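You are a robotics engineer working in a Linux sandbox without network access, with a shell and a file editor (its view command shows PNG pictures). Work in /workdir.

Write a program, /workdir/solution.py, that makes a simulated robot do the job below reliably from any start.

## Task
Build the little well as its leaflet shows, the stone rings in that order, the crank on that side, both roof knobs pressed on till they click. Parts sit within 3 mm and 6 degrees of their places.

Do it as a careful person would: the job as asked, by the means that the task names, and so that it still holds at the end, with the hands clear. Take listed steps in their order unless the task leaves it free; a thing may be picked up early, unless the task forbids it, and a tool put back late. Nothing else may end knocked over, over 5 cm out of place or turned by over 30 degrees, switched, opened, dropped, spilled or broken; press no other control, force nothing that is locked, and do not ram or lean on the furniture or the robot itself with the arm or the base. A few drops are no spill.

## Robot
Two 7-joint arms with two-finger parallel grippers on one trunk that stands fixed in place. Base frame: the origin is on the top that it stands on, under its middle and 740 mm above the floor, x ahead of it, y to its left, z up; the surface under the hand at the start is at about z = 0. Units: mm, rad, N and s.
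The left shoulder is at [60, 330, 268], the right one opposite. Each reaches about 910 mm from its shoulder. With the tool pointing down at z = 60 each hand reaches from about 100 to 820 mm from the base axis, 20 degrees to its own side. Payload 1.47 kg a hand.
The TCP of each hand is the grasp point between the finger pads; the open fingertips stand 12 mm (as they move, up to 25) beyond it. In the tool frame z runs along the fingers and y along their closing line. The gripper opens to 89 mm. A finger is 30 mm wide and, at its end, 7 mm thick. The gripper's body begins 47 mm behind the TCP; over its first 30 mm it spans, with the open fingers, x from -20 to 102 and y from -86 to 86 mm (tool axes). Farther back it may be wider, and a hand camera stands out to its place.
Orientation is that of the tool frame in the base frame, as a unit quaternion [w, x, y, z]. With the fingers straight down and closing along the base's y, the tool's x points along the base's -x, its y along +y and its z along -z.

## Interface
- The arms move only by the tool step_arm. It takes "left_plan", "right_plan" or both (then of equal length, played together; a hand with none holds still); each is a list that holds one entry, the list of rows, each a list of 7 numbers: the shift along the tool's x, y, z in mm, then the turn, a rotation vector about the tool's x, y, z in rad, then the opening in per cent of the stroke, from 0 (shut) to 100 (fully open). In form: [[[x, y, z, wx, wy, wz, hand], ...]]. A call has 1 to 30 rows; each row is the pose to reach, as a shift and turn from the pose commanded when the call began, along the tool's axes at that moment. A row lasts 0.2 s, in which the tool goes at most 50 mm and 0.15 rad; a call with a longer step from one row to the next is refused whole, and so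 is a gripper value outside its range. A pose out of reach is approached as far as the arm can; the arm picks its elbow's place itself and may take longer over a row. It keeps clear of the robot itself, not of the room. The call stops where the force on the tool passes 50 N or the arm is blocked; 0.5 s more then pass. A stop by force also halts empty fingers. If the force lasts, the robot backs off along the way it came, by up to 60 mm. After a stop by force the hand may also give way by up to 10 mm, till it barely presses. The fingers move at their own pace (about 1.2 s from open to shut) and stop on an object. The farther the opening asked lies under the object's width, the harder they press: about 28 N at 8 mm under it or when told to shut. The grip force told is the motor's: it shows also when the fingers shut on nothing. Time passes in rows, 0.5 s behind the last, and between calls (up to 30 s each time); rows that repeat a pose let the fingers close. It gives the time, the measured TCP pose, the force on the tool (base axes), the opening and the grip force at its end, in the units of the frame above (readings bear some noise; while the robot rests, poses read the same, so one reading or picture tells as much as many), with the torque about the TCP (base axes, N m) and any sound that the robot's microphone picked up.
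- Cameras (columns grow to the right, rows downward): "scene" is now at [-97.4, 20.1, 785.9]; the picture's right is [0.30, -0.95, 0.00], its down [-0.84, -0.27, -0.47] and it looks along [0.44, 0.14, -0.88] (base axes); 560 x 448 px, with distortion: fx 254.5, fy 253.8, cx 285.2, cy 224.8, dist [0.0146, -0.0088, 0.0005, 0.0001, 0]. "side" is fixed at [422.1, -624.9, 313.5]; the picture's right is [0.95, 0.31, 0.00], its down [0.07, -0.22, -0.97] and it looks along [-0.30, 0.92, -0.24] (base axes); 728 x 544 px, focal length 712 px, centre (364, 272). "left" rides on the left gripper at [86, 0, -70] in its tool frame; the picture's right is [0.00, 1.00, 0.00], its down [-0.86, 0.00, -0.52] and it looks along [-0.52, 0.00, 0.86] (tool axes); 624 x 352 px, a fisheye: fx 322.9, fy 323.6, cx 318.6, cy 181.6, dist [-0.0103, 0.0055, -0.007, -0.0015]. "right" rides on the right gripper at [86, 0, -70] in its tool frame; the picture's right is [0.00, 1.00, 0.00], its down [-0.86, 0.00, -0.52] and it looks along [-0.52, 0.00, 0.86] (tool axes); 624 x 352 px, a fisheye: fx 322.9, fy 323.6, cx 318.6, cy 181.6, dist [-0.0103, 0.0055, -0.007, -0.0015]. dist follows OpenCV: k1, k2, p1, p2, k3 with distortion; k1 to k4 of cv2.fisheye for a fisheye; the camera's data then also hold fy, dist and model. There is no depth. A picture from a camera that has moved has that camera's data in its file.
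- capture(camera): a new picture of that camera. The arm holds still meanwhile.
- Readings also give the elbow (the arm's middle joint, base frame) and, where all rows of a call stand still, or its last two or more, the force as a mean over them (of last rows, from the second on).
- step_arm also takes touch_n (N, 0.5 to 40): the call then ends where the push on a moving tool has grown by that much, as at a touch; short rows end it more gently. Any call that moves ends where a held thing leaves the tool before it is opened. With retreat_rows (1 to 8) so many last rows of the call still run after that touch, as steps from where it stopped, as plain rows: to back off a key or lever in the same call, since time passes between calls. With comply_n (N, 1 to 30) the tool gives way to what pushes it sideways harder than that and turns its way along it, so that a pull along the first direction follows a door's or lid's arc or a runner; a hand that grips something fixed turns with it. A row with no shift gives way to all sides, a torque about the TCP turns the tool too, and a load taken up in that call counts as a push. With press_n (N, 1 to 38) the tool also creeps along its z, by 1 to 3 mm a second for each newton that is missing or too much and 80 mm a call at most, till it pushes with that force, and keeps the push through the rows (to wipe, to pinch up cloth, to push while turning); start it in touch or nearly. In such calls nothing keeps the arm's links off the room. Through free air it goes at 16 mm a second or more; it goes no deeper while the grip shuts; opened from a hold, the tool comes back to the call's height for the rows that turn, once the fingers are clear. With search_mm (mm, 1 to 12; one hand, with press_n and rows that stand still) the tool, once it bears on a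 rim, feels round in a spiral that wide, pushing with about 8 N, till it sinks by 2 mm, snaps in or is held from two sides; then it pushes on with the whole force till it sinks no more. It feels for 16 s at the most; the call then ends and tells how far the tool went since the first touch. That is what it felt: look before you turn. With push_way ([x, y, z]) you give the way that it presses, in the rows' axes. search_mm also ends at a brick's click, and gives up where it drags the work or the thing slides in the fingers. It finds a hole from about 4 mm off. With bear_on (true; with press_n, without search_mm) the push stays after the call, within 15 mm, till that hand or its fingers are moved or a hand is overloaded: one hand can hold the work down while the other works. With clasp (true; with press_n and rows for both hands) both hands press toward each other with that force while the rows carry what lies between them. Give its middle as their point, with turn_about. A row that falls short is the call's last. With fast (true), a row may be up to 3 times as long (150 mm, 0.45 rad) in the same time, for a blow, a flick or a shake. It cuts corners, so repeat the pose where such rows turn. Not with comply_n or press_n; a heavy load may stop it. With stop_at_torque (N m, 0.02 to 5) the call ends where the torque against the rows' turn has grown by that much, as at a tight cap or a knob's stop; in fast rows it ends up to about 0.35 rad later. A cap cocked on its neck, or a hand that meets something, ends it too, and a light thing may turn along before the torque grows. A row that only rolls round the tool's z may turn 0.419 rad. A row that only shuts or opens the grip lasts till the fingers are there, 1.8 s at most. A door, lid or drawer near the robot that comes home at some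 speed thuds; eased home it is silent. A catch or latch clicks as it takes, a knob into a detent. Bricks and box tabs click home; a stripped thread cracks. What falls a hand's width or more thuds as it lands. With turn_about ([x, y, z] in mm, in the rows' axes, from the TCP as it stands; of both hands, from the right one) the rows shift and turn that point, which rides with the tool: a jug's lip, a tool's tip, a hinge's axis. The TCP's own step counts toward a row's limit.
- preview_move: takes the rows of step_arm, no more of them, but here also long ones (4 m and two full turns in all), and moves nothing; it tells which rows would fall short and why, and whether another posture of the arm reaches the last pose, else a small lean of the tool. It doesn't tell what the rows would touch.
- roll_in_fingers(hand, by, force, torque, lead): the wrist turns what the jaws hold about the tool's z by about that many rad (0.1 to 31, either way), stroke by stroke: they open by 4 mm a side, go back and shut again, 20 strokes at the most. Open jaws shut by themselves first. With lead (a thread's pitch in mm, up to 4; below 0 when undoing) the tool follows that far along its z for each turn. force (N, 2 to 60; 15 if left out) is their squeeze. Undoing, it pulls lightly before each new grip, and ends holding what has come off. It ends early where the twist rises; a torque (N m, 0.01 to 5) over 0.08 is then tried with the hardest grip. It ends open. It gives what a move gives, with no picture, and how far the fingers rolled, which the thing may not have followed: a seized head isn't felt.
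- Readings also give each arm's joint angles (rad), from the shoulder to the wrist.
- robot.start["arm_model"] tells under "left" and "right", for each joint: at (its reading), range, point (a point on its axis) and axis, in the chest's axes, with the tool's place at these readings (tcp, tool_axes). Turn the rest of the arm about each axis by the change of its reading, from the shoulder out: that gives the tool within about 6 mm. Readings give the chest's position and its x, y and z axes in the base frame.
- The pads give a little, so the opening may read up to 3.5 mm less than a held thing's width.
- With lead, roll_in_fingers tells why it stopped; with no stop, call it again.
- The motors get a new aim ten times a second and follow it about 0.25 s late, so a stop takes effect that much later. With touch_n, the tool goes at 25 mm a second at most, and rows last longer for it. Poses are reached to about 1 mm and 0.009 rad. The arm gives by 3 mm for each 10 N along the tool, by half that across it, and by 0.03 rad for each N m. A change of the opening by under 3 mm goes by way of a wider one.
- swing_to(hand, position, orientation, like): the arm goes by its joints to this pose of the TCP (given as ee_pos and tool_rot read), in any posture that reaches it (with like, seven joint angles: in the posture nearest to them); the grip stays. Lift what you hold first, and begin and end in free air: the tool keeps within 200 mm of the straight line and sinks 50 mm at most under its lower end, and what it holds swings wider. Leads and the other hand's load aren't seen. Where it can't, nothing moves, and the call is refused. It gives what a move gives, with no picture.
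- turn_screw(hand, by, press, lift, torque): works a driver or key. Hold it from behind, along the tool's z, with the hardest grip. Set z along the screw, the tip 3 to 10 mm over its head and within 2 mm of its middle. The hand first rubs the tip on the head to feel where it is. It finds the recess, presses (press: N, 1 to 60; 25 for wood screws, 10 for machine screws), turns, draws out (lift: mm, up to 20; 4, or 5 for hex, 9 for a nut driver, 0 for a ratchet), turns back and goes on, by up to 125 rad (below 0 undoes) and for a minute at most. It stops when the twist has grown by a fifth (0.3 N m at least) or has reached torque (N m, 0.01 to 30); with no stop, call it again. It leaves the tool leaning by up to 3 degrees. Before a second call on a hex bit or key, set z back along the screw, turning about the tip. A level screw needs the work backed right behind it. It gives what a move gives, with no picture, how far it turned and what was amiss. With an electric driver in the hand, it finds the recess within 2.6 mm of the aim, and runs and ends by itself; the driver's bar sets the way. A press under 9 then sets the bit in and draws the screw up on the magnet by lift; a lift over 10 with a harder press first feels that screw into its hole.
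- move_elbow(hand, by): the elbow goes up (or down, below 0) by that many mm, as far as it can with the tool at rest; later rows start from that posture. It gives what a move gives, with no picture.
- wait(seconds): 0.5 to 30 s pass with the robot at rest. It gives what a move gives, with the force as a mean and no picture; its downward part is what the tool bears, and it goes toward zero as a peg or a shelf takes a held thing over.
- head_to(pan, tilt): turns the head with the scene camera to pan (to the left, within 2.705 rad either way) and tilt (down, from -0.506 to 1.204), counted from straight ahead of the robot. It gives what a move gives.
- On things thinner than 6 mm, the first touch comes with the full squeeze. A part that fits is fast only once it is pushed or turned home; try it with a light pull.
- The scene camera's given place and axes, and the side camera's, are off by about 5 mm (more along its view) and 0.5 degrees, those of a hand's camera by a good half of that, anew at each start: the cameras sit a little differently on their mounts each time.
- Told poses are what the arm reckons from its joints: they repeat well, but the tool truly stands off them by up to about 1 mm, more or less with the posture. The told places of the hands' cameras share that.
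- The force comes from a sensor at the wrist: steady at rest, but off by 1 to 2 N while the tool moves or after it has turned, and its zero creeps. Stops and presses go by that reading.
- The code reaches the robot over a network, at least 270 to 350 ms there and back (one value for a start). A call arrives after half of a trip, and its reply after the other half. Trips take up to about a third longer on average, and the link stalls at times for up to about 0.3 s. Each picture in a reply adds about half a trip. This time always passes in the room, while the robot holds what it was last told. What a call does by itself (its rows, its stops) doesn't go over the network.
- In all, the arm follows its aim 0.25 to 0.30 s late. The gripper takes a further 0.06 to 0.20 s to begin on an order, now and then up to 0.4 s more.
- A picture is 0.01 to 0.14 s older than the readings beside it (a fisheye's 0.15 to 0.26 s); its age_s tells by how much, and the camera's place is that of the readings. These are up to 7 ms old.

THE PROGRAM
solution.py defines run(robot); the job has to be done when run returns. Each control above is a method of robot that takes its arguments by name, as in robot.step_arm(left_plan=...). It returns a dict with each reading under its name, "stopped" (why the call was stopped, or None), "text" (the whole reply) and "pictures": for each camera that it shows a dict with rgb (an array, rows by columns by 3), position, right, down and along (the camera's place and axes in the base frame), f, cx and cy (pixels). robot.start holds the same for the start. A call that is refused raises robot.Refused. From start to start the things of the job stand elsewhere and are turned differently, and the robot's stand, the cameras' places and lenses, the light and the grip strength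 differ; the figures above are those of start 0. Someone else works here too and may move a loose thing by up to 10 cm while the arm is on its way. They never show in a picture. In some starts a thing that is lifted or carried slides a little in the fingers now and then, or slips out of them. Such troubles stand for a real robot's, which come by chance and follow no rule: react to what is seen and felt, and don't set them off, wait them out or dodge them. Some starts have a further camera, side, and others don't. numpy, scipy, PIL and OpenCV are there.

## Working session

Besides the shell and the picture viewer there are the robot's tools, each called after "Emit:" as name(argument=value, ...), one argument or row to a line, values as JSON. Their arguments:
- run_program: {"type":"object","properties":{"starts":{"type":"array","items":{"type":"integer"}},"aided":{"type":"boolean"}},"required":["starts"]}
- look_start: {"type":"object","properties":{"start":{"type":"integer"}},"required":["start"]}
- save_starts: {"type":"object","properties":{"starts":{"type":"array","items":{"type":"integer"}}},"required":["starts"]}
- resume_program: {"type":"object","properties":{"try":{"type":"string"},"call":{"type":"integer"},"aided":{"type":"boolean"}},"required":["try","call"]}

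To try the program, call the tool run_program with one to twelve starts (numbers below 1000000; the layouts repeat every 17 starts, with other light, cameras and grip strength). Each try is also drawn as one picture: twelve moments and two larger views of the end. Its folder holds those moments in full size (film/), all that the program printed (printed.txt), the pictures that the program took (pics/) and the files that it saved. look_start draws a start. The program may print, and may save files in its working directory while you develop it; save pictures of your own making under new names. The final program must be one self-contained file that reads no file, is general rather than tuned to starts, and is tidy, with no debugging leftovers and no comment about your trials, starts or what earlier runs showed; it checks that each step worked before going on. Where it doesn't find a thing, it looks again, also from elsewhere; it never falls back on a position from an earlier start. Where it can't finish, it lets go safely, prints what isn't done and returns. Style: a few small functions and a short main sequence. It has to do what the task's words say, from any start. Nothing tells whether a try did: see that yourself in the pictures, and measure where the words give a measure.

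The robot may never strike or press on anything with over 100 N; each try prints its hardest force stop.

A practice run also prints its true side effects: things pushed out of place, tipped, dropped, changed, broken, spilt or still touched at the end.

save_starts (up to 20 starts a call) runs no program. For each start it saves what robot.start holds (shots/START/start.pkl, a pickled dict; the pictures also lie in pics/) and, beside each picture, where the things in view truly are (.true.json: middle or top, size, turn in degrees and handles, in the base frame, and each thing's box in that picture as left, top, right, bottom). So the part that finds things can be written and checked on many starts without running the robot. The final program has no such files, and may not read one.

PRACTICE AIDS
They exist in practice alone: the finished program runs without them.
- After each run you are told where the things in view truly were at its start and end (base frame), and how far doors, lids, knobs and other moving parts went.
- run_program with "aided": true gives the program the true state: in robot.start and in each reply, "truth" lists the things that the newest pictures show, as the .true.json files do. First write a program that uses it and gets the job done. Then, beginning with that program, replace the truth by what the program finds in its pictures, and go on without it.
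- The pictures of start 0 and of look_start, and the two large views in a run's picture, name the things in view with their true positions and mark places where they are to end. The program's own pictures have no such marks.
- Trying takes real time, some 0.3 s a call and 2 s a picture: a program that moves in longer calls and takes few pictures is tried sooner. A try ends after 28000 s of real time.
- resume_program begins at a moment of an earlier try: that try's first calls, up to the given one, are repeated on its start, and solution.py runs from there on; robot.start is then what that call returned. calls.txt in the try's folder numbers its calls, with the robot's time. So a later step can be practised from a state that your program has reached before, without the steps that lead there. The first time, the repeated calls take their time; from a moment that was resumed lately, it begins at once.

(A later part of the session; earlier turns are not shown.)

```bash
cd /workdir; cat src/00_head.py src/10_geometry.py src/20_parts.py
```

```text
"""Builds the little well that its leaflet shows.

The hand camera is calibrated on the well's base, the leaflet is read, and each part is found by
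fitting its shape to the edges in the pictures. A part is looked at again before it is gripped, in
the fingers and in its place. Lengths are in mm, angles in degrees (joints in rad), poses are 4 x 4.
"""
import itertools
import re
from collections import namedtuple
from contextlib import contextmanager

import cv2
import numpy as np
from numpy.linalg import inv, norm
from scipy.optimize import least_squares
from scipy.sparse.csgraph import dijkstra
from scipy.spatial.transform import Rotation
# ---------------------------------------------------------------- poses and solids

def shift(x=0.0, y=0.0, z=0.0):
    pose = np.eye(4)
    pose[:3, 3] = x, y, z
    return pose


def turn(x=0.0, y=0.0, z=0.0):
    """The pose turned by a rotation vector in degrees."""
    pose = np.eye(4)
    pose[:3, :3] = cv2.Rodrigues(np.radians([x, y, z], dtype=float))[0]
    return pose


def twist(six):
    return shift(*six[:3]) @ turn(*six[3:])


def untwist(pose):
    return np.r_[pose[:3, 3], Rotation.from_matrix(pose[:3, :3]).as_rotvec(degrees=True)]


def spins(period):
    return np.array([turn(z=yaw) for yaw in range(0, 360, period or 15)])


def moved(pose, points):
    return np.asarray(points, float) @ pose[:3, :3].T + pose[:3, 3]


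def spot(pose):
    return pose[..., :3, 3]


def heading(pose):
    return np.degrees(np.arctan2(pose[1, 0], pose[0, 0]))


def tilt(pose):
    return np.degrees(np.arccos(np.clip(pose[..., 2, 2], -1, 1)))


def is_upright(pose):
    return tilt(pose) < 45


def unit(vectors):
    return vectors / (norm(vectors, axis=-1, keepdims=True) + 1e-9)


def grid(*axes):
    return np.stack(np.meshgrid(*axes, indexing="ij"), -1)


def dots(x, y, z):
    return grid(x, y, z).reshape(-1, 3).astype(float)


Solid = namedtuple("Solid", "kind pose half")  # a flat one is only an outline, as of a hole


def box(x, y, z, pose=np.eye(4)):
    """A block given by its ranges along x, y and z."""
    ends = np.array([x, y, z], float)
    return Solid("box", pose @ shift(*ends.mean(1)), np.ptp(ends, axis=1) / 2)


def rod(radius, z, pose=np.eye(4)):
    return Solid("rod", pose @ shift(z=np.mean(z)), np.array([radius, radius, np.ptp(z) / 2]))


def ball(radius, middle):
    return Solid("ball", shift(*middle), np.full(3, float(radius)))


def square(half, z, pose=np.eye(4)):
    return box((-half, half), (-half, half), z, pose)


def placed(pose, solids):
    return [solid._replace(pose=pose @ solid.pose) for solid in solids]


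def local(solid, points):
    return (points - solid.pose[:3, 3]) @ solid.pose[:3, :3]


def distance(solids, points):
    """How far each point is from the nearest solid; below zero inside."""
    nearest = np.full(points.shape[:-1], 1e4)
    for solid in solids:
        p = np.abs(local(solid, points))
        if solid.kind == "ball":
            over = norm(p, axis=-1, keepdims=True) - solid.half[0]
        elif solid.kind == "rod":
            over = np.stack([norm(p[..., :2], axis=-1), p[..., 2]], -1) - solid.half[1:]
        else:
            over = p - solid.half
        nearest = np.minimum(nearest, norm(np.maximum(over, 0), axis=-1) + np.minimum(over.max(-1), 0))
    return nearest


def hidden(solids, points, eye, swell=-0.25):
    """Which points the solids hide from the eye."""
    result = np.zeros(len(points), bool)
    for solid in solids:
        if solid.half[2] == 0:
            continue
        p, half = local(solid, points), solid.half + swell
        d = local(solid, eye) - p + 1e-9
        ends = np.stack([(-half - p) / d, (half - p) / d])
        first, last = np.maximum(ends.min(0).max(1), 0), np.minimum(ends.max(0).min(1), 1)
        if solid.kind != "box":
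            n = 2 if solid.kind == "rod" else 3
            a, b = (d[:, :n] ** 2).sum(1), (p * d)[:, :n].sum(1)
            root = np.sqrt(np.maximum(b * b - a * ((p[:, :n] ** 2).sum(1) - half[0] ** 2), 0))
            first, last = np.maximum(first, (-b - root) / a), np.minimum(last, (-b + root) / a)
        result |= first < last
    return result


def curves(solid, eye, step):
    """The edges and contours of a solid as seen from the eye: runs of points in its own frame."""
    def line(a, b):
        return np.linspace(a, b, int(norm(np.subtract(a, b)) / step) + 3)

    def circle(middle, u, v):
        t = np.linspace(0, 2 * np.pi, int(2 * np.pi * norm(u) / step) + 9)[:, None]
        return middle + np.cos(t) * u + np.sin(t) * v

    r, _, h = solid.half
    if solid.kind == "ball":
        u = unit(np.cross(eye, [0.6, 0.8, 0.001]))
        return [circle(0, r * u, r * unit(np.cross(eye, u)))]
    levels = {h, -h}
    if solid.kind == "box":
        corners = list(itertools.product((r, -r), (solid.half[1], -solid.half[1]), levels))
        return [line(a, b) for a, b in itertools.combinations(corners, 2) if np.not_equal(a, b).sum() == 1]
    runs = [circle([0, 0, z], np.array([r, 0, 0]), np.array([0, r, 0])) for z in levels]
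    if h and norm(eye[:2]) > r:
        for t in np.arctan2(eye[1], eye[0]) + np.array([1, -1]) * np.arccos(r / norm(eye[:2])):
            runs.append(line([r * np.cos(t), r * np.sin(t), -h], [r * np.cos(t), r * np.sin(t), h]))
    return runs


def outline(solids, eye, step):
    """Points along all edges and contours, with the way each runs."""
    runs = [moved(solid.pose, run) for solid in solids for run in curves(solid, local(solid, eye), step)]
    return (np.concatenate([(run[1:] + run[:-1]) / 2 for run in runs]),
            unit(np.concatenate([run[1:] - run[:-1] for run in runs])))


def skin(solids, step):
    """Points spread over the solids' edges and round their sides."""
    return np.vstack([outline(solids, eye, step)[0] for eye in 1e4 * np.eye(3)[1:]])


def dropped(shape, pose, solids):
    """The pose in which a shape comes to rest straight below, on the table or on low solids."""
    points, middle = skin(placed(pose, shape), 6), spot(pose @ shape[0].pose)
    levels = np.arange(72)[:, None]
    ground = (levels * (distance(solids, points * (1, 1, 0) + levels[..., None] * (0, 0, 1)) < 1.2)).max(0)
    if not ground.any() and points[:, 2].min() > -1:
        return pose
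    slopes = dots(*2 * [np.linspace(-0.7, 0.7, 71)], [0])
    rises = (ground - points[:, 2] - slopes @ (points - middle).T).max(1)
    best = np.argmin(rises + norm(slopes, axis=1))
    about_y, about_x, _ = np.degrees(np.arcsin(slopes[best]))
    return shift(*middle + (0, 0, rises[best])) @ turn(about_x, -about_y) @ shift(*-middle) @ pose
# ---------------------------------------------------------------- the kit and the robot as solids

# A paint is a tint and its spread; a tint is log brightness, red over green and green over blue against the table.
PAINTS = {"wood": ((-0.5, 0.19, 0.1), (0.5, 0.07, 0.12)), "pine": ((-0.38, 0.18, 0.19), (0.5, 0.07, 0.12)),
          "brass": ((-0.46, 0.2, 0.44), (0.5, 0.07, 0.17)), "tin": ((-0.88, 0, -0.13), (0.45, 0.065, 0.085)),
          "green": ((-0.58, -0.07, 0.03), (0.3, 0.04, 0.06)), "slate": ((-0.85, 0.01, -0.13), (0.3, 0.05, 0.07)),
          "grey": ((-0.35, 0, -0.03), (0.35, 0.04, 0.04)), "cream": ((-0.28, 0.04, 0.05), (0.35, 0.04, 0.04)),
          "red": ((-0.47, 0.23, -0.02), (0.5, 0.07, 0.07)), "print": ((-0.66, -0.02, -0.05), (0.3, 0.06, 0.08)),
          "lit tin": ((-0.2, -0.04, -0.065), (0.35, 0.025, 0.035))}

# The probes are points that show the paint; after a turn by the period about z the part looks the same.
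# If it can fall over, it then lies in one of these poses. If it is tipped up, a roll about x brings it down again.
Kind = namedtuple("Kind", "shape paint probes period pinch lying rolls", defaults=[None, (), ()])
# The fingers close on this width, along y turned by one of the yaws and of the rolls, at one of the points
# (the first is the one to build with); their tips reach so deep past that point.
Pinch = namedtuple("Pinch", "width points depth yaws rolls", defaults=[(0,), (0,)])
ANY_YAW = range(0, 180, 15)


def ring(paint, radius):
    return Kind([rod(radius, (0.8, 12)), rod(19.3, (12, 12))], paint, spot(spins(30) @ shift(22.7, 0, 12)), 0,
                Pinch(2 * radius, [(0, 0, 6)], 4, ANY_YAW))


def windlass(roll):
    shape = [rod(7.9, (-44, 44), ALONG_X), rod(2.9, (-59, 68.4), ALONG_X), rod(8.6, (-12.8, 12.8), ALONG_X),
             box((65, 67.6), (0, 20.2), (-2, 2)), rod(2.6, (67.6, 82.3), shift(y=18) @ ALONG_X)]
    return Kind(placed(shift(z=8) @ turn(x=roll), shape), "wood", dots((-40, -30, -20, 20, 30, 40), [0], [8]), 360,
                Pinch(16, dots((0, 28, -28), [0], [8]), 6, rolls=(0, 15, -15, 30, -30)))


def on_edge(kind, thickness, roll):
    """A flat part as it stands on its narrow side."""
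    height = 2 * kind.shape[0].half[1]
    pose = shift(0, thickness / 2, height / 2) @ turn(x=90)
    probes = moved(pose, kind.probes) * (1, 0, 1)
    pinch = Pinch(thickness, np.multiply(kind.pinch.points, (1, 0, 0)) + (0, 0, height - 3), 3)
    return Kind(placed(pose, kind.shape) + placed(turn(z=180) @ pose, kind.shape[1:]), kind.paint,
                probes[probes[:, 2] > height - 16], 180, pinch, rolls=(roll, -roll))


def on_back(roof, roll, height):
    """The roof as it lies rolled over on its ridge; it is taken by an eave that stands up."""
    pose = shift(z=height) @ turn(x=-roll)
    pinch = Pinch(2, moved(pose, dots((0, 25, -25), [-36], [5.1])), 4, rolls=(125.7 - roll,))
    return Kind(placed(pose, roof.shape), roof.paint, moved(pose, roof.probes), 360, pinch, rolls=(roll - 61.7,))


ALONG_X = turn(y=90)
SHAFT, SEAT, ROOF = shift(0, 8.2, 14), shift(-44.9, -32.2, 14), shift(0, 20, 127)
ROOF_HOLES = [(-52, 0, 37), (52, 0, 37)]
SOCKETS = [shift(-52, 20, 14), shift(52, 20, 14)]
NESTS = [shift(-30, 0, 5), shift(30, 0, 5)]
SHEET = shift(z=6) @ turn(x=60)
KINDS = {
    "base": Kind([box((-77.9, 77.9), (-55.7, 55.7), (0, 12.5)), rod(18.3, (0, 46), SHAFT), rod(15.2, (46, 46), SHAFT),
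                  rod(14.3, (0, 5.6), SEAT), rod(11.3, (5.6, 5.6), SEAT),
                  *(square(10.3, (0, 18.1), socket) for socket in SOCKETS),
                  *(square(6.4, (18.1, 18.1), socket) for socket in SOCKETS)],
                 "green", dots((-70, -20, 25, 70), (-48, -10, 48), [12]), 360),
    "leaflet": Kind([box((-210, 210), (0, 300), (-2, 0), SHEET), box((78.5, 169.5), (11, 77.5), (0, 0), SHEET),
                     *(box((-201, 201), (7.5, top), (0, 0), SHEET) for top in (94.5, 182, 269.5)),
                     *(box(u, (95, 269), (0, 0), SHEET) for u in ((-101, 0), (0, 101)))],
                    "print", moved(SHEET, dots((85, 110, 135, 160), (18, 40), [0])), 360),
    "block": Kind([box((-50, 50), (-18, 18), (0, 5)), *(square(17, (0, 18), nest) for nest in NESTS)],
                  "pine", dots((-42, -18, 18, 42), (-12, 12), [23]), 180),
    "grey ring": ring("grey", 26.7),
    "cream ring": ring("cream", 26.7),
    "red ring": ring("red", 28.7),
    "pail": Kind([rod(9.9, (0.5, 22.2)), rod(8.35, (22.2, 22.2)),
                  *(rod(0.65, (-3.5, 3.5), shift(z=22.5) @ turn(y=angle) @ shift(z=9.25) @ ALONG_X) for angle in (-66, -22, 22, 66))],
                 "tin", spot(spins(45) @ shift(4.2, 1.7, 22)), 180, Pinch(20, [(0, 0, 16)], 6, (0, 45, -45))),
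    "post": Kind([square(5.9, (0, 111.7)), rod(2.95, (111.7, 156.5)), box((-4, 4), (-18.4, -6), (74.5, 78.5)),
                  *(box((-4, 4), y, (78.5, 87.2)) for y in ((-18.4, -15.4), (-7.9, -6)))],
                 "wood", dots([0], [0], range(30, 110, 10)), 360,
                 Pinch(12, dots([0], [0], (102, 58, 30)), 10, (0, 90)), [shift(z=6) @ ALONG_X @ turn(z=-90)]),
    "windlass": windlass(-17),
    "beam": Kind([box((-64, 64), (-8, 8), (0, 10)), *(rod(4.15, (10, 10), shift(x)) for x in (-52, 52))],
                 "wood", dots((-60, -40, -20, 0, 20, 40, 60), [0], [10]), 180, Pinch(16, dots((0, 28, -28, 54, -54), [0], [5]), 3)),
    "roof": Kind([box((-70, 70), (-7, 7), (9, 37)), *(rod(4.15, (37, 37), shift(x)) for x in (-52, 52)),
                  *(box((-70, 70), (0, 42), (-2, 0), turn(z=way) @ shift(0, 7, 27) @ turn(x=-35.5)) for way in (0, 180))],
                 "slate", dots((-60, -20, 20, 60), (-28, 28), [12]), 180, Pinch(14, dots((0, 25, -25), [0], [33]), 4.5)),
    "knob": Kind([rod(7.2, (7.8, 11.1)), rod(6.7, (0.5, 7.8)), ball(6.8, (0, 0, 11.1)), rod(3.6, (0.5, 0.5))],
                 "brass", dots((-2, 2), (-2, 2), [9]), 0, Pinch(15, [(0, 0, 10.4)], 7.4, ANY_YAW),
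                 [shift(z=6.7) @ turn(y=86), shift(z=11.4) @ turn(y=116)]),
}
TUMBLED = {"windlass": [windlass(roll) for roll in (197, 50, 90, 130, 270)],
           "beam": [on_edge(KINDS["beam"], 10, 42)],
           "roof": [on_back(KINDS["roof"], 134.7, 31), on_back(KINDS["roof"], 180, 37)],
           "pail": [KINDS["pail"]._replace(paint="lit tin", probes=dots((-3, 3), (-4, 4), (6, 16)), pinch=Pinch(20, [(0, 0, 16)], 6, ANY_YAW),
                                           lying=[shift(z=9.6) @ ALONG_X @ turn(z=roll) for roll in (90, 30, 150)])],
           **{name: [on_edge(kind, 12, 25)] for name, kind in KINDS.items() if "ring" in name}}
BRACKET_PROBES = np.vstack([dots((-2.5, 0, 2.5), (-10, -13.5), [77]), dots((-2.5, 2.5), [-17], (78, 82, 85.5))])
TABLE = [box((-500, 1500), (-1500, 1500), (-50, 0))]

# The arm stretched upward, from its foot with y outward: link, the ends of a capsule and its radius.
LINKS = [(1, (0, 0, 170), (0, 10, 267), 50), (2, (0, -70, 267), (0, -70, 365), 52),
         (2, (0, 0, 365), (0, 0, 440), 48), (3, (0, 0, 440), (40, -10, 560), 52),
         (4, (52, 75, 560), (-15, 75, 660), 48), (4, (-25, 0, 660), (-25, 0, 740), 45),
         (5, (-25, 0, 800), (-25, -55, 903), 40), (6, (-25, 10, 903), (-101, 0, 903), 44),
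         (6, (-101, 0, 940), (-101, 0, 1010), 43)]
HEAD_POLE = [rod(47, (0, 80)), box((-95, 70), (-27, 27), (80, 104)),
             rod(20, (0, 800), pose=shift(-2, 0, 104) @ turn(y=-14.3))]
# The robot refuses to bring these spheres, which ride on the tool, nearer to the arm's column.
GUARD = np.array([(-5, 49, -6, 41), (-5, -49, -6, 41), (0, 75, -54, 32), (0, -75, -54, 32), (-41, 0, -87, 38), (110, 0, -113, 41)])
DOWN = turn(y=180)
FULLY_OPEN = 88.8


def fingertip(opening):
    """How far the fingertips stand beyond the TCP."""
    return np.sqrt(55 ** 2 - (opening / 2 - 8.9) ** 2) - 30


def fingers(opening):
    tip, gap = fingertip(opening), opening / 2
    return [solid for side in (np.eye(4), turn(z=180)) for solid in placed(side, [
        box((-15, 15), (gap, gap + 7), (tip - 9, tip)), box((-15, 15), (gap, gap + 13), (-70, tip - 8)),
        box((-15, 15), (gap, gap + 45), (-80, tip - 45))])]


def hand_spheres(opening):
    """The gripper with its camera as rows of x, y, z and radius in the tool frame."""
    tip, gap = fingertip(opening), opening / 2
    finger = [(x, gap + 3.5, tip - 3.5, 3.5) for x in (-11, -4, 4, 11)]
    finger += [(x, gap + y, tip, 0) for x in (-15, 15) for y in (0, 7)]
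    finger += [(x, gap + 6.5, tip - back, 6.5) for x in (-9, 0, 9) for back in (14, 24, 34, 44)]
    finger += [(x, gap + 20, tip - 55, 10) for x in (-6, 6)]
    finger += [(x, 42 + 0.41 * opening, -45 - 0.29 * opening, 11) for x in (-5, 5)]
    finger += [(0, 30, -74, 26), (0, 28, -105, 32), (0, 8, -74, 26), (-47, 8, -92, 18), (88, 4, -80, 21)]
    return np.vstack([finger, np.multiply(finger, (1, -1, 1, 1)), [(60, 0, -104, 10), (0, 0, -135, 43)]])
```

```bash
cd /workdir; cat src/30_sight.py
```

```text
# ---------------------------------------------------------------- pictures and fitting shapes to them

def camera_pose(picture):
    return np.vstack([np.column_stack([picture[key] for key in ("right", "down", "along", "position")]), (0, 0, 0, 1)])


class View:
    """A picture from an arm's fisheye camera, with the tool's pose and what the arm itself hides."""

    def __init__(self, picture, arm):
        self.told = camera_pose(picture)
        self.focus = np.array([picture["f"], picture["fy"]])
        self.middle = np.array([picture["cx"], picture["cy"]])
        self.bend = np.r_[1, picture["dist"]][::-1]
        self.arm, self.tool = arm, arm.pose
        self.screens = placed(arm.pose, fingers(arm.opening)) + arm.solids(range(1, 4))
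        self.rgb = cv2.GaussianBlur(picture["rgb"].astype(np.float32), (0, 0), 0.7)
        level = cv2.GaussianBlur(self.rgb, (0, 0), 4) + 0.15 * np.median(self.rgb)
        self.slopes = [cv2.Sobel(self.rgb, -1, dx, 1 - dx, scale=1 / 8) / level for dx in (1, 0)]
        self.noise = float(np.median(norm(self.slopes[0], axis=-1)))
        tint = np.log(self.rgb + 1) @ np.float32([[1 / 3, 1, 0], [1 / 3, -1, 1], [1 / 3, 0, -1]])
        self.tint = tint - np.median(tint[tint[..., 0] > np.percentile(tint[..., 0], 30)], 0)

    @property
    def camera(self):
        return self.told @ self.arm.mount_error

    def project(self, points, camera=None):
        """The pixels of points; those outside the lens's field get one far outside the picture."""
        p = moved(inv(self.camera if camera is None else camera), points)
        off = norm(p[..., :2], axis=-1) + 1e-9
        angle = np.arctan2(off, p[..., 2])
        r = np.where(angle < 1.03, angle * np.polyval(self.bend, angle ** 2), 9)
        return p[..., :2] * (r / off)[..., None] * self.focus + self.middle

    def frames(self, pixels, rim=3):
        return ((pixels > rim) & (pixels < np.array(self.rgb.shape[1::-1]) - 1 - rim)).all(-1)

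    def sees(self, points, screens=()):
        flat = points.reshape(-1, 3)
        clear = ~hidden([*self.screens, *screens], flat, spot(self.camera), 1.0)
        return (self.frames(self.project(flat)) & clear).reshape(points.shape[:-1])

    def tints(self, points):
        return sample(self.tint, self.project(points)[None])[0]


def sample(image, pixels):
    pixels = pixels.astype(np.float32)
    return cv2.remap(image, pixels[..., 0], pixels[..., 1], cv2.INTER_LINEAR, borderMode=cv2.BORDER_REPLICATE)


class Edges:
    """The visible edges of solids in one view, and the picture's edges across each of them."""
    STEP = 0.5

    def __init__(self, solids, view, screens):
        self.view, eye = view, spot(view.camera)
        points, ways = outline(solids, eye, max(1.0, norm(eye - spot(solids[0].pose)) / 120))
        seen = view.sees(points, screens) & ~hidden(solids, points, eye) & (points[:, 2] > 1.5)
        self.share = seen.sum() / max(1, (~hidden(solids, points, eye) & (points[:, 2] > 1.5)).sum())
        self.points, self.pixels = points[seen], view.project(points[seen])
        self.along = unit(view.project(self.points + 0.2 * ways[seen]) - self.pixels)
        self.across = self.along @ [[0, 1], [-1, 0]]

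    def offsets(self, motion=np.eye(4), camera=None):
        """How many pixels each edge moves across itself with this motion of the solids."""
        return ((self.view.project(moved(motion, self.points), camera) - self.pixels) * self.across).sum(1)

    def peaks(self, span):
        """Offsets across the edges, and the strength (0 to 1) of each picture edge that runs alike."""
        steps = np.arange(-np.ceil(span) - 1, np.ceil(span) + 1.1, self.STEP)
        line = self.pixels[:, None] + steps[:, None] * self.across[:, None]
        slope = np.stack([sum(sample(part, line + k * self.along[:, None]) for k in (-1.2, 0, 1.2)) / 3
                          for part in self.view.slopes], -1)
        across = norm((slope * self.across[:, None, None]).sum(-1), axis=-1)
        along = norm((slope * self.along[:, None, None]).sum(-1), axis=-1)
        before, at, after = across[:, :-2], across[:, 1:-1], across[:, 2:]
        clean = np.maximum(at - along[:, 1:-1] - self.view.noise, 0)
        strength = (at > before) & (at >= after)
        exact = steps[1:-1] + self.STEP / 2 * (before - after) / np.minimum(before - 2 * at + after, -1e-9)
        return exact, strength * clean / (clean + self.view.noise + 0.012)

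    def nearest(self, span):
        """The offset of the picture edge that belongs to each edge, and how sure that is."""
        offsets, strength = self.peaks(span)
        merit = strength * np.exp(-(offsets / span) ** 2)
        best = np.arange(len(merit)), merit.argmax(1)
        return np.clip(offsets[best], -2 * span, 2 * span), merit[best]


Fit = namedtuple("Fit", "pose score seen kind", defaults=[None])
NOTHING = Fit(None, 0.0, 0.0)


def fit(shape, pose, views, reach, screens=(), axes=None, search=True):
    """Moves a shape onto the pictures' edges, by up to reach: three shifts and turns along the axes."""
    reach = np.array(reach, float)
    free = np.flatnonzero(reach)
    pivot = shift(*spot(pose)) if axes is None else axes
    total = np.zeros(6)

    def motion(six):
        return pivot @ twist(six) @ inv(pivot)

    def look():
        every = [Edges(placed(motion(total) @ pose, shape), view, screens) for view in views]
        every = [edges for edges in every if len(edges.points) > 5]
        back = inv(motion(total))
        return every, [np.stack([edges.offsets(motion(total + 0.1 * np.eye(6)[k]) @ back) * 10 for k in free], 1)
                       for edges in every]

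    dice = np.random.default_rng(0)
    for share in (1, 0.3) if search else ():
        every, rates = look()
        if not every:
            return Fit(pose, 0.0, 0.0)
        trials = dice.uniform(-1, 1, (2000, len(free))) * reach[free] * share
        merit = 0
        for edges, rate in zip(every, rates):
            offsets = trials @ rate.T
            strength = edges.peaks(min(np.abs(offsets).max(), 40))[1]
            blur = max(0.7, 0.2 * offsets.std()) / Edges.STEP
            strength = cv2.GaussianBlur(strength, (2 * int(3 * blur) + 1, 1), blur) * 2.5 * blur
            columns = np.rint(offsets / Edges.STEP + strength.shape[1] // 2).astype(int)
            merit += np.minimum(strength, 1)[np.arange(len(rate)), columns.clip(0, strength.shape[1] - 1)].sum(1)
        total[free] += trials[np.argmax(merit)]
    for span in (2.5, 1.8, 1.2, 1.2):
        every, rates = look()
        if not every:
            return Fit(pose, 0.0, 0.0)
        offsets, merit = np.hstack([edges.nearest(span) for edges in every])
        rate, prior = np.vstack(rates), 6 / reach[free] ** 2
        total[free] += np.linalg.solve((rate.T * merit) @ rate + np.diag(prior),
                                       rate.T @ (merit * offsets) - prior * total[free])
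    return Fit(motion(total) @ pose, float(merit.mean()), float(sum(edges.share for edges in every)))


def calibrate(arm, shape, pose, views):
    """Works out how the arm's camera truly sits from views of a shape on the table; gives the shape's pose."""
    spread = np.array([5, 5, 5, 0.3, 0.3, 0.3, 50, 50, 0.2, 0.4, 0.4, 10])
    for reach in (12, 2):
        seen = [fit(shape, pose, [view], (reach, reach, reach, 1, 1, 3)).pose for view in views]
        every = [Edges(placed(at, shape), view, ()) for at, view in zip(seen, views)]
        level = shift(*spot(pose)[:2]) @ turn(z=heading(pose))

        def misses(x):
            return np.hstack([edges.offsets(level @ twist(x[6:]) @ inv(at), edges.view.told @ twist(x[:6]))
                              * 12 / np.sqrt(len(edges.points)) for at, edges in zip(seen, every)] + [x / spread])

        found = least_squares(misses, np.zeros(12)).x
        arm.mount_error, pose = twist(found[:6]), level @ twist(found[6:])
    return pose


def likeness(paint, tints):
    middle, spread = PAINTS[paint]
    return np.exp(-(((tints - middle) / spread) ** 2).sum(-1) / 2)


def paint_match(kind, pose, views, screens):
    """How well the pictures show the kind's paint where the part would be, from 0 to 1."""
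    probes = moved(pose, kind.probes)
    tints = np.vstack([view.tints(probes)[view.sees(probes, screens)] for view in views])
    return likeness(kind.paint, tints).sum() / (len(tints) + 0.5)


class Plan:
    """A piece of the table seen from above, put together from views for any height."""
    CELL = 2

    def __init__(self, views, middle, half, screens):
        self.views, self.screens, self.layers = views, screens, {}
        self.cells = grid(*(np.arange(m - h, m + h, self.CELL) for m, h in zip(middle, half)), [0])[:, :, 0]

    def layer(self, height):
        """For each view what it sees and its tints; and the edges of all, as vectors of twice their angle."""
        if height not in self.layers:
            points, seen, tints, edges = self.cells + (0, 0, height), [], [], 0
            for view in self.views:
                coarse = np.float32(view.sees(points[::3, ::3], self.screens))
                seen.append(cv2.resize(cv2.erode(coarse, None), points.shape[1::-1]))
                pixels = view.project(points)
                tints.append(sample(view.tint, pixels))
                across, down = (sample(slope, pixels) for slope in view.slopes)
                u, v = (np.gradient(pixels, axis=axis).astype(np.float32) for axis in (0, 1))
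                slope = across * (u[..., :1] + 1j * v[..., :1]) + down * (u[..., 1:] + 1j * v[..., 1:])
                strength = np.maximum(np.sqrt((across ** 2 + down ** 2).sum(-1)) - view.noise, 0)
                way = (slope ** 2).sum(-1)
                edges += seen[-1] * way / (abs(way) + 1e-9) * strength / (strength + view.noise + 0.012)
            shares = np.array(seen) / (sum(seen) + 0.3)
            edges = np.stack([edges.real, edges.imag], -1) / (sum(seen) + 0.3)[..., None]
            self.layers[height] = shares, np.array(tints), cv2.GaussianBlur(edges, (0, 0), 0.7).view(np.complex64)[..., 0]
        return self.layers[height]

    def read(self, maps, points, spots):
        """The values of maps (one for each point) at the points, when these are set down at each spot."""
        cells = spots[:, None] + np.rint(points[:, :2] / self.CELL).astype(int)
        cells = cells.clip(0, np.array(self.cells.shape[:2]) - 1)
        return np.stack([one[cells[:, k, 0], cells[:, k, 1]] for k, one in enumerate(maps)], 1)

    def guesses(self, kind, rest, yaws, count=6):
        """Poses in which a part that rests like this may lie, the likeliest first."""
        solids, probes, above = placed(rest, kind.shape), moved(rest, kind.probes), np.array([0, 0, 1e4])
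        points, ways = outline(solids, above, 1)
        keep = np.flatnonzero(~hidden(solids, points, above) & (abs(ways[:, 2]) < 0.9) & (points[:, 2] < 70))
        keep = keep[::len(keep) // 80 + 1]
        points, ways = points[keep], unit(ways[keep, :2]) @ (1, 1j)
        edges = [self.layer(5 * round(z / 5))[2] for z in points[:, 2]]
        shares, tints, _ = self.layer(5 * round(probes[:, 2].mean() / 5))
        paint = (shares * likeness(kind.paint, tints)).sum(0)
        painted, found = np.argwhere(paint > 0.25), []
        for yaw in yaws:
            turned = moved(turn(z=yaw), probes)
            spots = painted - np.rint(turned[len(turned) // 2, :2] / self.CELL).astype(int)
            match = self.read([paint] * len(probes), turned, spots).mean(1)
            spots, match = spots[match > 0.25], match[match > 0.25]
            wanted = -(ways * np.exp(1j * np.radians(yaw))) ** 2
            merit = (self.read(edges, moved(turn(z=yaw), points), spots) * wanted.conj()).real.mean(1) * np.sqrt(match)
            found += [(merit[k], *(self.cells[0, 0, :2] + spots[k] * self.CELL), yaw) for k in np.argsort(-merit)[:400]]
        poses = []
        for _, x, y, yaw in sorted(found, reverse=True):
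            pose = shift(x, y) @ turn(z=yaw) @ rest
            if all(np.abs(moved(pose, kind.probes) - moved(other, kind.probes)).max() > 12 for other in poses):
                poses.append(pose)
                if len(poses) == count:
                    break
        return poses


def settle(kind, pose, views, screens, reach=4, sway=0):
    """Fits a part to the views; the score also counts its paint, and is nil where little of it is seen.

    A part that doesn't simply rest on the table may also rise, sink and tilt by the sway."""
    probes = moved(pose, kind.probes)
    middle = probes.mean(0)
    sway *= not any(np.allclose(pose[2], rest[2], atol=0.02) for rest in (np.eye(4), *kind.lying))
    spin = np.clip(100 / (1 + norm((probes - middle)[:, :2], axis=1).max()), 4, 20) * bool(kind.period or tilt(pose) > 3)
    found = fit(kind.shape, pose, views, (reach, reach, sway, 2 * sway, 2 * sway, spin), screens, shift(*middle))
    paint = paint_match(kind, found.pose, views, screens)
    return found._replace(score=found.score * np.sqrt(paint) * min(1, found.seen / 0.6), kind=kind)


def bracket_signs(pose, view, screens):
    """How much speaks for a post's bracket in this pose; below zero where it should show and doesn't."""
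    shape = placed(pose, KINDS["post"].shape)
    edges, probes = Edges(shape[2:], view, [*shape[:2], *screens]), moved(pose, BRACKET_PROBES)
    paint = (likeness("brass", view.tints(probes)) - 0.2) * view.sees(probes, [*shape[:2], *screens])
    return paint.mean() + ((edges.nearest(1.5)[1].mean() - 0.25) * edges.share if len(edges.points) > 5 else 0)


def bail_signs(pose, view, screens):
    """The same for a pail's bail: a thin line, which can't be told where the rim is behind it."""
    arc = np.array([spot(shift(z=22.5) @ turn(y=angle) @ shift(z=9.25)) for angle in range(-72, 73, 4)])
    eye, pixels = spot(inv(pose) @ view.camera), view.project(moved(pose, arc))
    across = unit(np.gradient(pixels, axis=0)) @ [[0, 1], [-1, 0]] * view.focus / norm(eye)
    light = sample(view.tint[..., 0], pixels + np.add.outer((0, 1.4, -1.4), (-0.4, 0, 0.4)).reshape(9, 1, 1) * across)
    over = light[:3] - light[3:].reshape(2, 3, -1)
    line = np.maximum(over.min(0), -over.max(0)).max(0).clip(0)
    behind = arc + (eye - arc) * (22.2 - arc[:, 2:]) / (eye[2] - arc[:, 2:])
    counts = np.clip(abs(norm(behind[:, :2], axis=1) - 9.1) - 1, 0, 1) * view.sees(moved(pose, arc), screens)
    return ((line / (line + 0.1) - 0.3) * counts).mean()


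def faced(name, pose, views, screens):
    """Turns a post or a standing pail about its axis to where the views show its bracket or bail."""
    if name == "post":
        signs, yaws = bracket_signs, (0, 90, 180, 270)
    elif name == "pail" and is_upright(pose):
        signs, yaws = bail_signs, range(-90, 90, 2)
    else:
        return pose
    return max((pose @ turn(z=yaw) for yaw in yaws), key=lambda turned: sum(signs(turned, view, screens) for view in views))


def table_edge(view, beyond):
    """The strength and y of the longest step from light to dark that runs along x, beyond a given y."""
    cells = grid(spot(view.camera)[0] + np.arange(-200, 200, 8), np.arange(beyond, beyond + 500), [0])[:, :, 0]
    light = np.where(view.sees(cells), sample(view.tint[..., 0], view.project(cells)), np.nan)
    drop = np.sort(np.nan_to_num(light[:, :-6] - light[:, 6:], nan=-1), 0)[-24:].mean(0, where=np.arange(24)[:, None] < 8)
    return drop.max(), beyond + 3 + drop.argmax()
```

```bash
cd /workdir; cat src/40_arm.py
```

```text
# ---------------------------------------------------------------- an arm

class Trouble(Exception):
    """A step didn't work out; it may be tried anew."""


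class Refusal(Trouble):
    """The robot wouldn't make a move."""


class NoWay(Trouble):
    """There is no clear way to a place."""


class Missing(Trouble):
    """A thing isn't to be found anywhere."""


def wrap(angle):
    return (angle + np.pi) % (2 * np.pi) - np.pi


class Arm:
    """Kinematics, clear paths and the moves of one arm. The room gives the solids to keep clear of."""

    def __init__(self, robot, name, room):
        self.robot, self.name, self.room = robot, name, room
        self.reply = robot.start
        self.grip, self.aim = self.opening, self.pose
        self.mount_error = np.eye(4)
        self.carry(None, None)
        self.clicked = False
        model = robot.start["arm_model"][name]
        chest = shift(*robot.start["chest position"])
        chest[:3, :3] = np.transpose(robot.start["chest axes"])
        # Near the end of a rolling joint's range the arm would swing its elbow about by itself.
        self.limits = np.array(model["range"]) + np.outer([0.13, 0, 0.13, 0, 0.13, 0, 0.13], (1, -1))
        self.axes, self.pivots = unit(model["axis"] @ chest[:3, :3].T), moved(chest, model["point"])
        tool = shift(*model["tcp"])
        tool[:3, :3] = np.transpose(model["tool_axes"])
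        upright = self.links(-np.array(model["at"]))
        self.flange = upright[7] @ chest @ tool
        self.axes = np.array([link[:3, :3] @ axis for link, axis in zip(upright, self.axes)])
        self.pivots = np.array([moved(link, pivot) for link, pivot in zip(upright, self.pivots)])
        self.foot = self.pivots[0] * (1, 1, 0)
        outward = np.array([1, np.sign(self.foot[1]), 1])
        self.spheres = np.array([(link, *(self.foot + outward * point), radius)
                                 for link, a, b, radius in LINKS for point in np.linspace(a, b, 3)])
        self.column = [rod(64, (0, 10), shift(*self.foot)), rod(50, (0, 200), shift(*self.foot)),
                       box((-105, 0), (-35, 35), (0, 70), shift(*self.foot))]
        self.mount = inv(self.pose) @ camera_pose(robot.start["pictures"][name])

    def reading(self, key):
        return np.array(self.reply[f"{self.name}_{key}"], float)

    @property
    def pose(self):
        pose = shift(*self.reading("ee_pos"))
        pose[:3, :3] = Rotation.from_quat(np.roll(self.reading("tool_rot"), -1)).as_matrix()
        return pose

    @property
    def joints(self):
        return self.reading("joint angles")

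    @property
    def opening(self):
        return float(self.reading("gripper_width"))

    @property
    def hand(self):
        """The gripper and its load as spheres in the tool's frame."""
        return np.vstack([hand_spheres(self.grip), self.load])

    def carry(self, part, held):
        """Notes which part the fingers hold, and its pose in the tool's frame."""
        self.part, self.held, self.load = part, held, np.zeros((0, 4))
        if part:
            points = np.unique(np.rint(outline(placed(held, part.kind.shape), spot(self.mount), 16)[0] / 3), axis=0) * 3
            self.load, part.pose = np.column_stack([points, np.full(len(points), 2)]), None

    def over(self, tools, rise):
        """The poses raised by so much. Close to its column the arm can rise only if it goes outward too."""
        outward, poses = (tools[..., :3, 3] - self.foot) * (1, 1, 0), np.array(tools)
        far = norm(outward, axis=-1, keepdims=True)
        poses[..., :3, 3] += np.maximum(np.clip(115 - far, 0, rise), (122 - far) * rise / 70) * unit(outward) + (0, 0, rise)
        return poses

    def climb(self, tool, start, end, stride):
        """Up to 30 poses over that of the tool, from one rise (left out) to another."""
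        return [self.over(tool, rise) for rise in np.linspace(start, end, min(int(abs(end - start) / stride), 29) + 2)[1:]]

    def leftmost(self):
        """The greatest y that the arm takes up."""
        return max((self.body(self.joints)[:, 1] + self.spheres[:, 4]).max(),
                   (moved(self.pose, self.hand[:, :3])[:, 1] + self.hand[:, 3]).max())

    def links(self, joints):
        """How each link has moved at these joint angles (of any number of postures)."""
        turns = Rotation.from_rotvec((joints[..., None] * self.axes).reshape(-1, 3)).as_matrix()
        steps = np.tile(np.eye(4), (*joints.shape, 1, 1))
        steps[..., :3, :3] = turns.reshape(*joints.shape, 3, 3)
        steps[..., :3, 3] = self.pivots - (steps[..., :3, :3] @ self.pivots[..., None])[..., 0]
        links = [np.broadcast_to(np.eye(4), (*joints.shape[:-1], 4, 4))]
        for k in range(7):
            links.append(links[-1] @ steps[..., k, :, :])
        return np.stack(links, -3)

    def tools(self, joints):
        return self.links(joints)[..., 7, :, :] @ self.flange

    def rates(self, joints):
        """The tool's pose in each posture, and how it shifts (in units of 300 mm) and turns with each joint."""
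        links = self.links(joints)
        tools = links[:, 7] @ self.flange
        axes = (links[:, :7, :3, :3] @ self.axes[..., None])[..., 0]
        pivots = (links[:, :7, :3, :3] @ self.pivots[..., None])[..., 0] + links[:, :7, :3, 3]
        return tools, np.concatenate([np.cross(axes, tools[:, None, :3, 3] - pivots) / 300, axes], -1)

    def agility(self, joints):
        """Is near zero where joints line up; there a short move would swing the elbow far about."""
        rates = self.rates(joints)[1]
        return np.sqrt(abs(np.linalg.eigvalsh(rates.swapaxes(1, 2) @ rates)[:, 0]))

    def converge(self, joints, poses, rounds=14):
        """The nearest postures that reach the poses, and by how much they miss."""
        for _ in range(rounds):
            tools, rates = self.rates(joints)
            turns = Rotation.from_matrix(poses[:, :3, :3] @ tools[:, :3, :3].swapaxes(1, 2)).as_rotvec()
            miss = np.concatenate([(poses - tools)[:, :3, 3] / 300, turns], -1)
            step = (rates @ np.linalg.solve(rates.swapaxes(1, 2) @ rates + 1e-3 * np.eye(6), miss[..., None]))[..., 0]
            joints = joints + step / np.maximum(1, 2 * np.abs(step).max(1, keepdims=True))
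        return joints, 300 * norm(miss, axis=1)

    def body(self, joints):
        """The middles of the links' spheres."""
        links = self.links(joints)[..., self.spheres[:, 0].astype(int), :, :]
        return (links[..., :3, :3] @ self.spheres[:, 1:4, None])[..., 0] + links[..., :3, 3]

    def solids(self, links):
        """The column and these links, as they stand."""
        return self.column + [ball(radius, middle) for middle, (link, *_, radius) in zip(self.body(self.joints), self.spheres)
                              if link in links]

    def wrist_room(self, joints, solids):
        wrist = self.spheres[:, 0] > 4
        return (distance(solids, self.body(joints)[:, wrist]) - self.spheres[wrist, 4]).min(1)

    def link_room(self, joints):
        """How far the arm keeps from the room and, with the hand, from itself."""
        link, radius, body = self.spheres[:, 0], self.spheres[:, 4], self.body(joints)
        room = (distance(self.room.fixed(), body[:, link > 1]) - radius[link > 1]).min(1)
        wrist = self.wrist_room(joints, self.room.tall())
        hand = hand_spheres(self.grip)
        hand, tools = hand[hand[:, 3] > 10], self.tools(joints)
        guard = self.hand_room(tools, GUARD, [rod(52, (0, 300), shift(*self.foot))])
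        outer = np.concatenate([body[:, link > 4], hand[:, :3] @ tools[:, :3, :3].swapaxes(1, 2) + tools[:, None, :3, 3]], 1)
        sizes = np.r_[radius[link > 4], hand[:, 3]]
        apart = norm(outer[:, :, None] - body[:, None, link < 4], axis=-1) - sizes[:, None] - radius[link < 4]
        return np.min([room, wrist, guard, apart.min((1, 2)), (distance(self.column, outer) - sizes).min(1)], 0)

    @staticmethod
    def hand_room(tools, spheres, solids):
        """How far spheres that ride on the tool keep from the solids at each of its poses."""
        points = spheres[:, :3] @ tools[:, :3, :3].swapaxes(1, 2) + tools[:, None, :3, 3]
        return (distance(solids, points) - spheres[:, 3]).min(1)

    def spare(self, joints):
        return np.minimum(joints - self.limits[:, 0], self.limits[:, 1] - joints)

    def postures(self, poses):
        """A good posture for each pose, and its cost: infinite where there is none."""
        poses, swivels = np.array(poses), np.array([-2, -1.4, -0.9, -0.5, -0.2, 0, 0.2, 0.5, 0.9, 1.4, 2])
        wrists = poses[:, :3, 3] - 200 * poses[:, :3, 2] - self.foot
        reach = np.clip(norm(wrists[:, :2], axis=1) / 700, 0.3, 0.9)[:, None]
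        seeds = np.zeros((len(poses), len(swivels), 7))
        seeds[..., 0], seeds[..., 2] = np.arctan2(wrists[:, 1], wrists[:, 0])[:, None] - swivels, swivels
        seeds[..., 1], seeds[..., 3], seeds[..., 5] = 2.2 * reach - 1.4, 3.6 - 2.4 * reach, 1.2
        seeds[..., ::2] *= self.axes[::2, 2]
        seeds, goals = seeds.reshape(-1, 7), np.repeat(poses, len(swivels), 0)
        twisted = self.tools(seeds)[:, :3, :3].swapaxes(1, 2) @ goals[:, :3, :3]
        seeds[:, 6] = self.axes[6, 2] * np.arctan2(twisted[:, 1, 0] - twisted[:, 0, 1], twisted[:, 0, 0] + twisted[:, 1, 1])
        joints, miss = self.converge(seeds, goals)
        joints[:, ::2] = wrap(joints[:, ::2])
        spare, room, agility = self.spare(joints), self.link_room(joints), self.agility(joints)
        cost = (np.abs(joints - self.joints) @ [2, 2, 2, 2, 1, 1, 0.6] + 2 * joints[:, 4] ** 2 + joints[:, 2] ** 2
                + 150 * (np.maximum(0.35 - spare, 0) ** 2).sum(1) + (np.maximum(55 - room, 0) / 9) ** 2
                + 1000 * np.maximum(0.25 - agility, 0) ** 2)
        cost[(miss > 1) | (spare.min(1) < 0.04) | (room < 12) | (agility < 0.1) | (joints[:, 3] < 0.55)] = np.inf
        best = np.arange(len(poses)) * len(swivels) + cost.reshape(len(poses), -1).argmin(1)
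        return joints[best], cost[best]

    def follow(self, joints, poses, margin=10):
        """Whether the arm can go from each of the postures along its column of poses."""
        can = True
        for row in np.reshape(poses, (-1, len(joints), 4, 4)):
            joints, miss = self.converge(joints, row, 4)
            can &= (miss < 2) & (self.spare(joints).min(1) > 0.01) & (self.link_room(joints) > margin) & (self.agility(joints) > 0.08)
        return can

    def swing_is_clear(self, a, b):
        """Whether the joints can go straight from a to b; an end that is tight itself allows as much."""
        joints = np.linspace(a, b, int(np.abs(b - a).max() / 0.03) + 3)
        tools, solids = self.tools(joints), self.room.solids()
        rooms = {24: self.link_room(joints), 14: self.hand_room(tools, self.hand, solids + self.column)}
        ramp = np.minimum(np.arange(len(joints)), 12)
        return all((room >= np.minimum(np.minimum(room[0] + ramp, room[-1] + ramp[::-1]) - 1.5, margin)).all()
                   for margin, room in rooms.items())

    def route(self, goal):
        """Postures that lead to the goal posture without touching anything, or None."""
        start, ends = self.joints, self.tools(np.array([self.joints, goal]))
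        if self.swing_is_clear(start, goal):
            return [goal]
        between = self.tools((start + goal) / 2)
        rises = (25, 60, 110, 170, 240)
        offers = [shift(dx, dy, dz) @ pose for dz in rises for pose in (*ends, between)
                  for dx, dy in ((0, 0), (60, -50), (-40, -70))]
        offers += [shift(*(self.foot + (300, dy, dz))) @ turn(z=yaw) @ DOWN
                   for dy in (-150, 0) for dz in (260, 380) for yaw in (90, 180, 270)]
        joints, cost = self.postures(offers)
        joints = joints[np.isfinite(cost)]
        solids = self.room.solids() + self.column
        joints = joints[self.hand_room(self.tools(joints), self.hand, solids) > 12]
        nodes = [start, *joints, goal]
        places = self.tools(np.array(nodes))[:, :3, 3]
        lengths = norm(np.array(nodes)[:, None] - nodes, axis=-1) + norm(places[:, None] - places, axis=-1) / 150 + 0.5
        clear, last = set(), len(nodes) - 1
        for _ in range(400):
            onward, chain = dijkstra(lengths, indices=last, return_predecessors=True)[1], [0]
            if onward[0] < 0:
                break
            while chain[-1] != last:
                chain.append(onward[chain[-1]])
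            legs = list(zip(chain, chain[1:]))
            for a, b in legs[-1:] + legs[:-1]:
                if (a, b) not in clear and not self.swing_is_clear(nodes[a], nodes[b]):
                    lengths[a, b] = lengths[b, a] = np.inf
                    break
                clear.add((a, b))
            else:
                return [nodes[k] for k in chain[1:]]
        return None

    def call(self, control, aim, **arguments):
        """Runs a control that leads to the aim, and returns why it was stopped, if it was."""
        try:
            self.reply = getattr(self.robot, control)(**arguments)
        except self.robot.Refused as refusal:
            raise Refusal(f"the robot refused a move: {refusal}") from None
        miss = untwist(inv(aim) @ self.pose)
        self.aim = aim if norm(miss[:3]) < 1.5 and norm(miss[3:]) < 1 and not self.reply["stopped"] else self.pose
        for sound in re.findall(r"snap|click|pop", " ".join(re.findall(r"heard:.*", self.reply["text"]))):
            self.clicked = sound != "pop"
        if self.part and (self.opening < self.part.kind.pinch.width - 6 or "left the tool" in str(self.reply["stopped"])):
            name = self.part.name
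            self.carry(None, None)
            raise Trouble(f"the {name} slipped out of the fingers")
        return self.reply["stopped"]

    def swing(self, start, goal):
        """Goes by the joints. Close to its own column the arm refuses that, so such stretches are gone in rows.

        With the wrist over the shoulder the arm keeps to the asked posture only in short swings."""
        pose, middle, span = self.tools(goal), (start + goal) / 2, np.abs(goal - start)
        if span[:6].max() > 0.2 and norm((moved(self.links(goal)[5], self.pivots[5]) - self.foot)[:2]) < 130:
            self.swing(start, middle)
            return self.swing(middle, goal)
        quaternion = np.roll(Rotation.from_matrix(pose[:3, :3]).as_quat(), 1)
        try:
            stop = self.call("swing_to", pose, hand=self.name, position=spot(pose).tolist(),
                             orientation=quaternion.tolist(), like=goal.tolist())
        except Refusal as refusal:
            log('refused', str(refusal), goal, spot(pose), self.link_room(np.array([start, goal])))
            if span.max() > 0.25:
                self.swing(start, middle)
                return self.swing(middle, goal)
            stop = self.step(self.tools(np.linspace(start, goal, 9)[1:]))
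            log('rows', self.joints - goal)
        if np.abs(self.joints - goal).max() > 0.15 + 0.2 * (abs(goal[1]) < 0.15): log('DEVIATION', goal, 'change', goal - start, 'dev', self.joints - goal)
        if stop or np.abs(self.joints - goal).max() > 0.8:
            raise Trouble(f"a swing went astray: {stop}")

    def travel(self, poses, costs=0, then=None):
        """Swings to the best of the poses that can be reached and returns its index, or None if there is none.

        then gives for each pose one that the tool must be able to go on to in a straight line."""
        poses = np.array(poses)
        costs, ends = costs + np.zeros(len(poses)), poses if then is None else then
        clear = np.flatnonzero(self.hand_room(poses, self.hand, self.room.solids() + self.column) > 3)
        offers = []
        for these in ([poses] if then is None else [poses, then]) if len(clear) else ():
            joints, cost = self.postures(these[clear])
            offers += zip(cost + costs[clear] + 3 * (these is then), clear, self.converge(joints, poses[clear])[0])
        offers = sorted((offer for offer in offers if offer[0] < np.inf), key=lambda offer: offer[0])
        usable = ((k, joints) for _, k, joints in offers if self.follow(joints[None], [poses[k], *straight(poses[k], ends[k], 20)]))
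        for k, joints in itertools.islice(usable, 4):
            route = self.route(joints)
            if route:
                for start, goal in zip([self.joints, *route], route):
                    self.swing(start, goal)
                return k
        return None

    def step(self, poses, **options):
        sixes = [untwist(inv(self.aim) @ pose) for pose in poses]
        rows = [[*six[:3].tolist(), *np.radians(six[3:]).tolist(), 100 * min(self.grip / FULLY_OPEN, 1)] for six in sixes]
        stop = self.call("step_arm", poses[-1], **{f"{self.name}_plan": [rows]}, **options)
        if not stop and "press_n" not in options and norm(spot(self.pose) - spot(poses[-1])) > 5:
            raise Refusal("a move fell short")
        return stop

    def trace(self, poses):
        stop = self.step(poses)
        if stop:
            raise Trouble(f"a move was stopped: {stop}")

    def move(self, pose, stride=25):
        """Goes straight to a near pose."""
        self.trace(straight(self.aim, pose, stride))

    def feel(self, pose, stride, force):
        """Goes straight to a near pose unless it meets this force; tells whether it did."""
        return bool(self.step(straight(self.aim, pose, stride), touch_n=force))

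    def can_move(self, pose):
        """Whether the straight way to a near pose is clear."""
        poses = straight(self.aim, pose, 15)
        return (self.hand_room(np.array(poses), self.hand, self.room.solids() + self.column).min() > 5
                and self.follow(self.joints[None], poses, 22)[0])

        self.grip = opening
        return self.step([self.aim])

    def look(self):
        return View(self.robot.capture(camera=self.name)["pictures"][self.name], self)

    def view_poses(self, target, ways, distances):
        """Tool poses whose camera looks at the target along one of the ways, in any roll."""
        poses = []
        for way, far, roll in itertools.product(ways, distances, range(0, 360, 30)):
            camera = shift(*(target - far * way))
            camera[:3, :3] = Rotation.align_vectors([way], [[0, 0, 1]])[0].as_matrix()
            poses.append(camera @ turn(z=roll) @ inv(self.mount))
        return np.array(poses)


def straight(a, b, stride):
    """Up to 30 poses from a (left out) to b, about a stride and at most 7 degrees apart."""
    six = untwist(inv(a) @ b)
    count = min(int(max(norm(six[:3]) / stride, norm(six[3:]) / 7)) + 1, 30)
    return [a @ twist(six * k / count) for k in range(1, count + 1)]
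```

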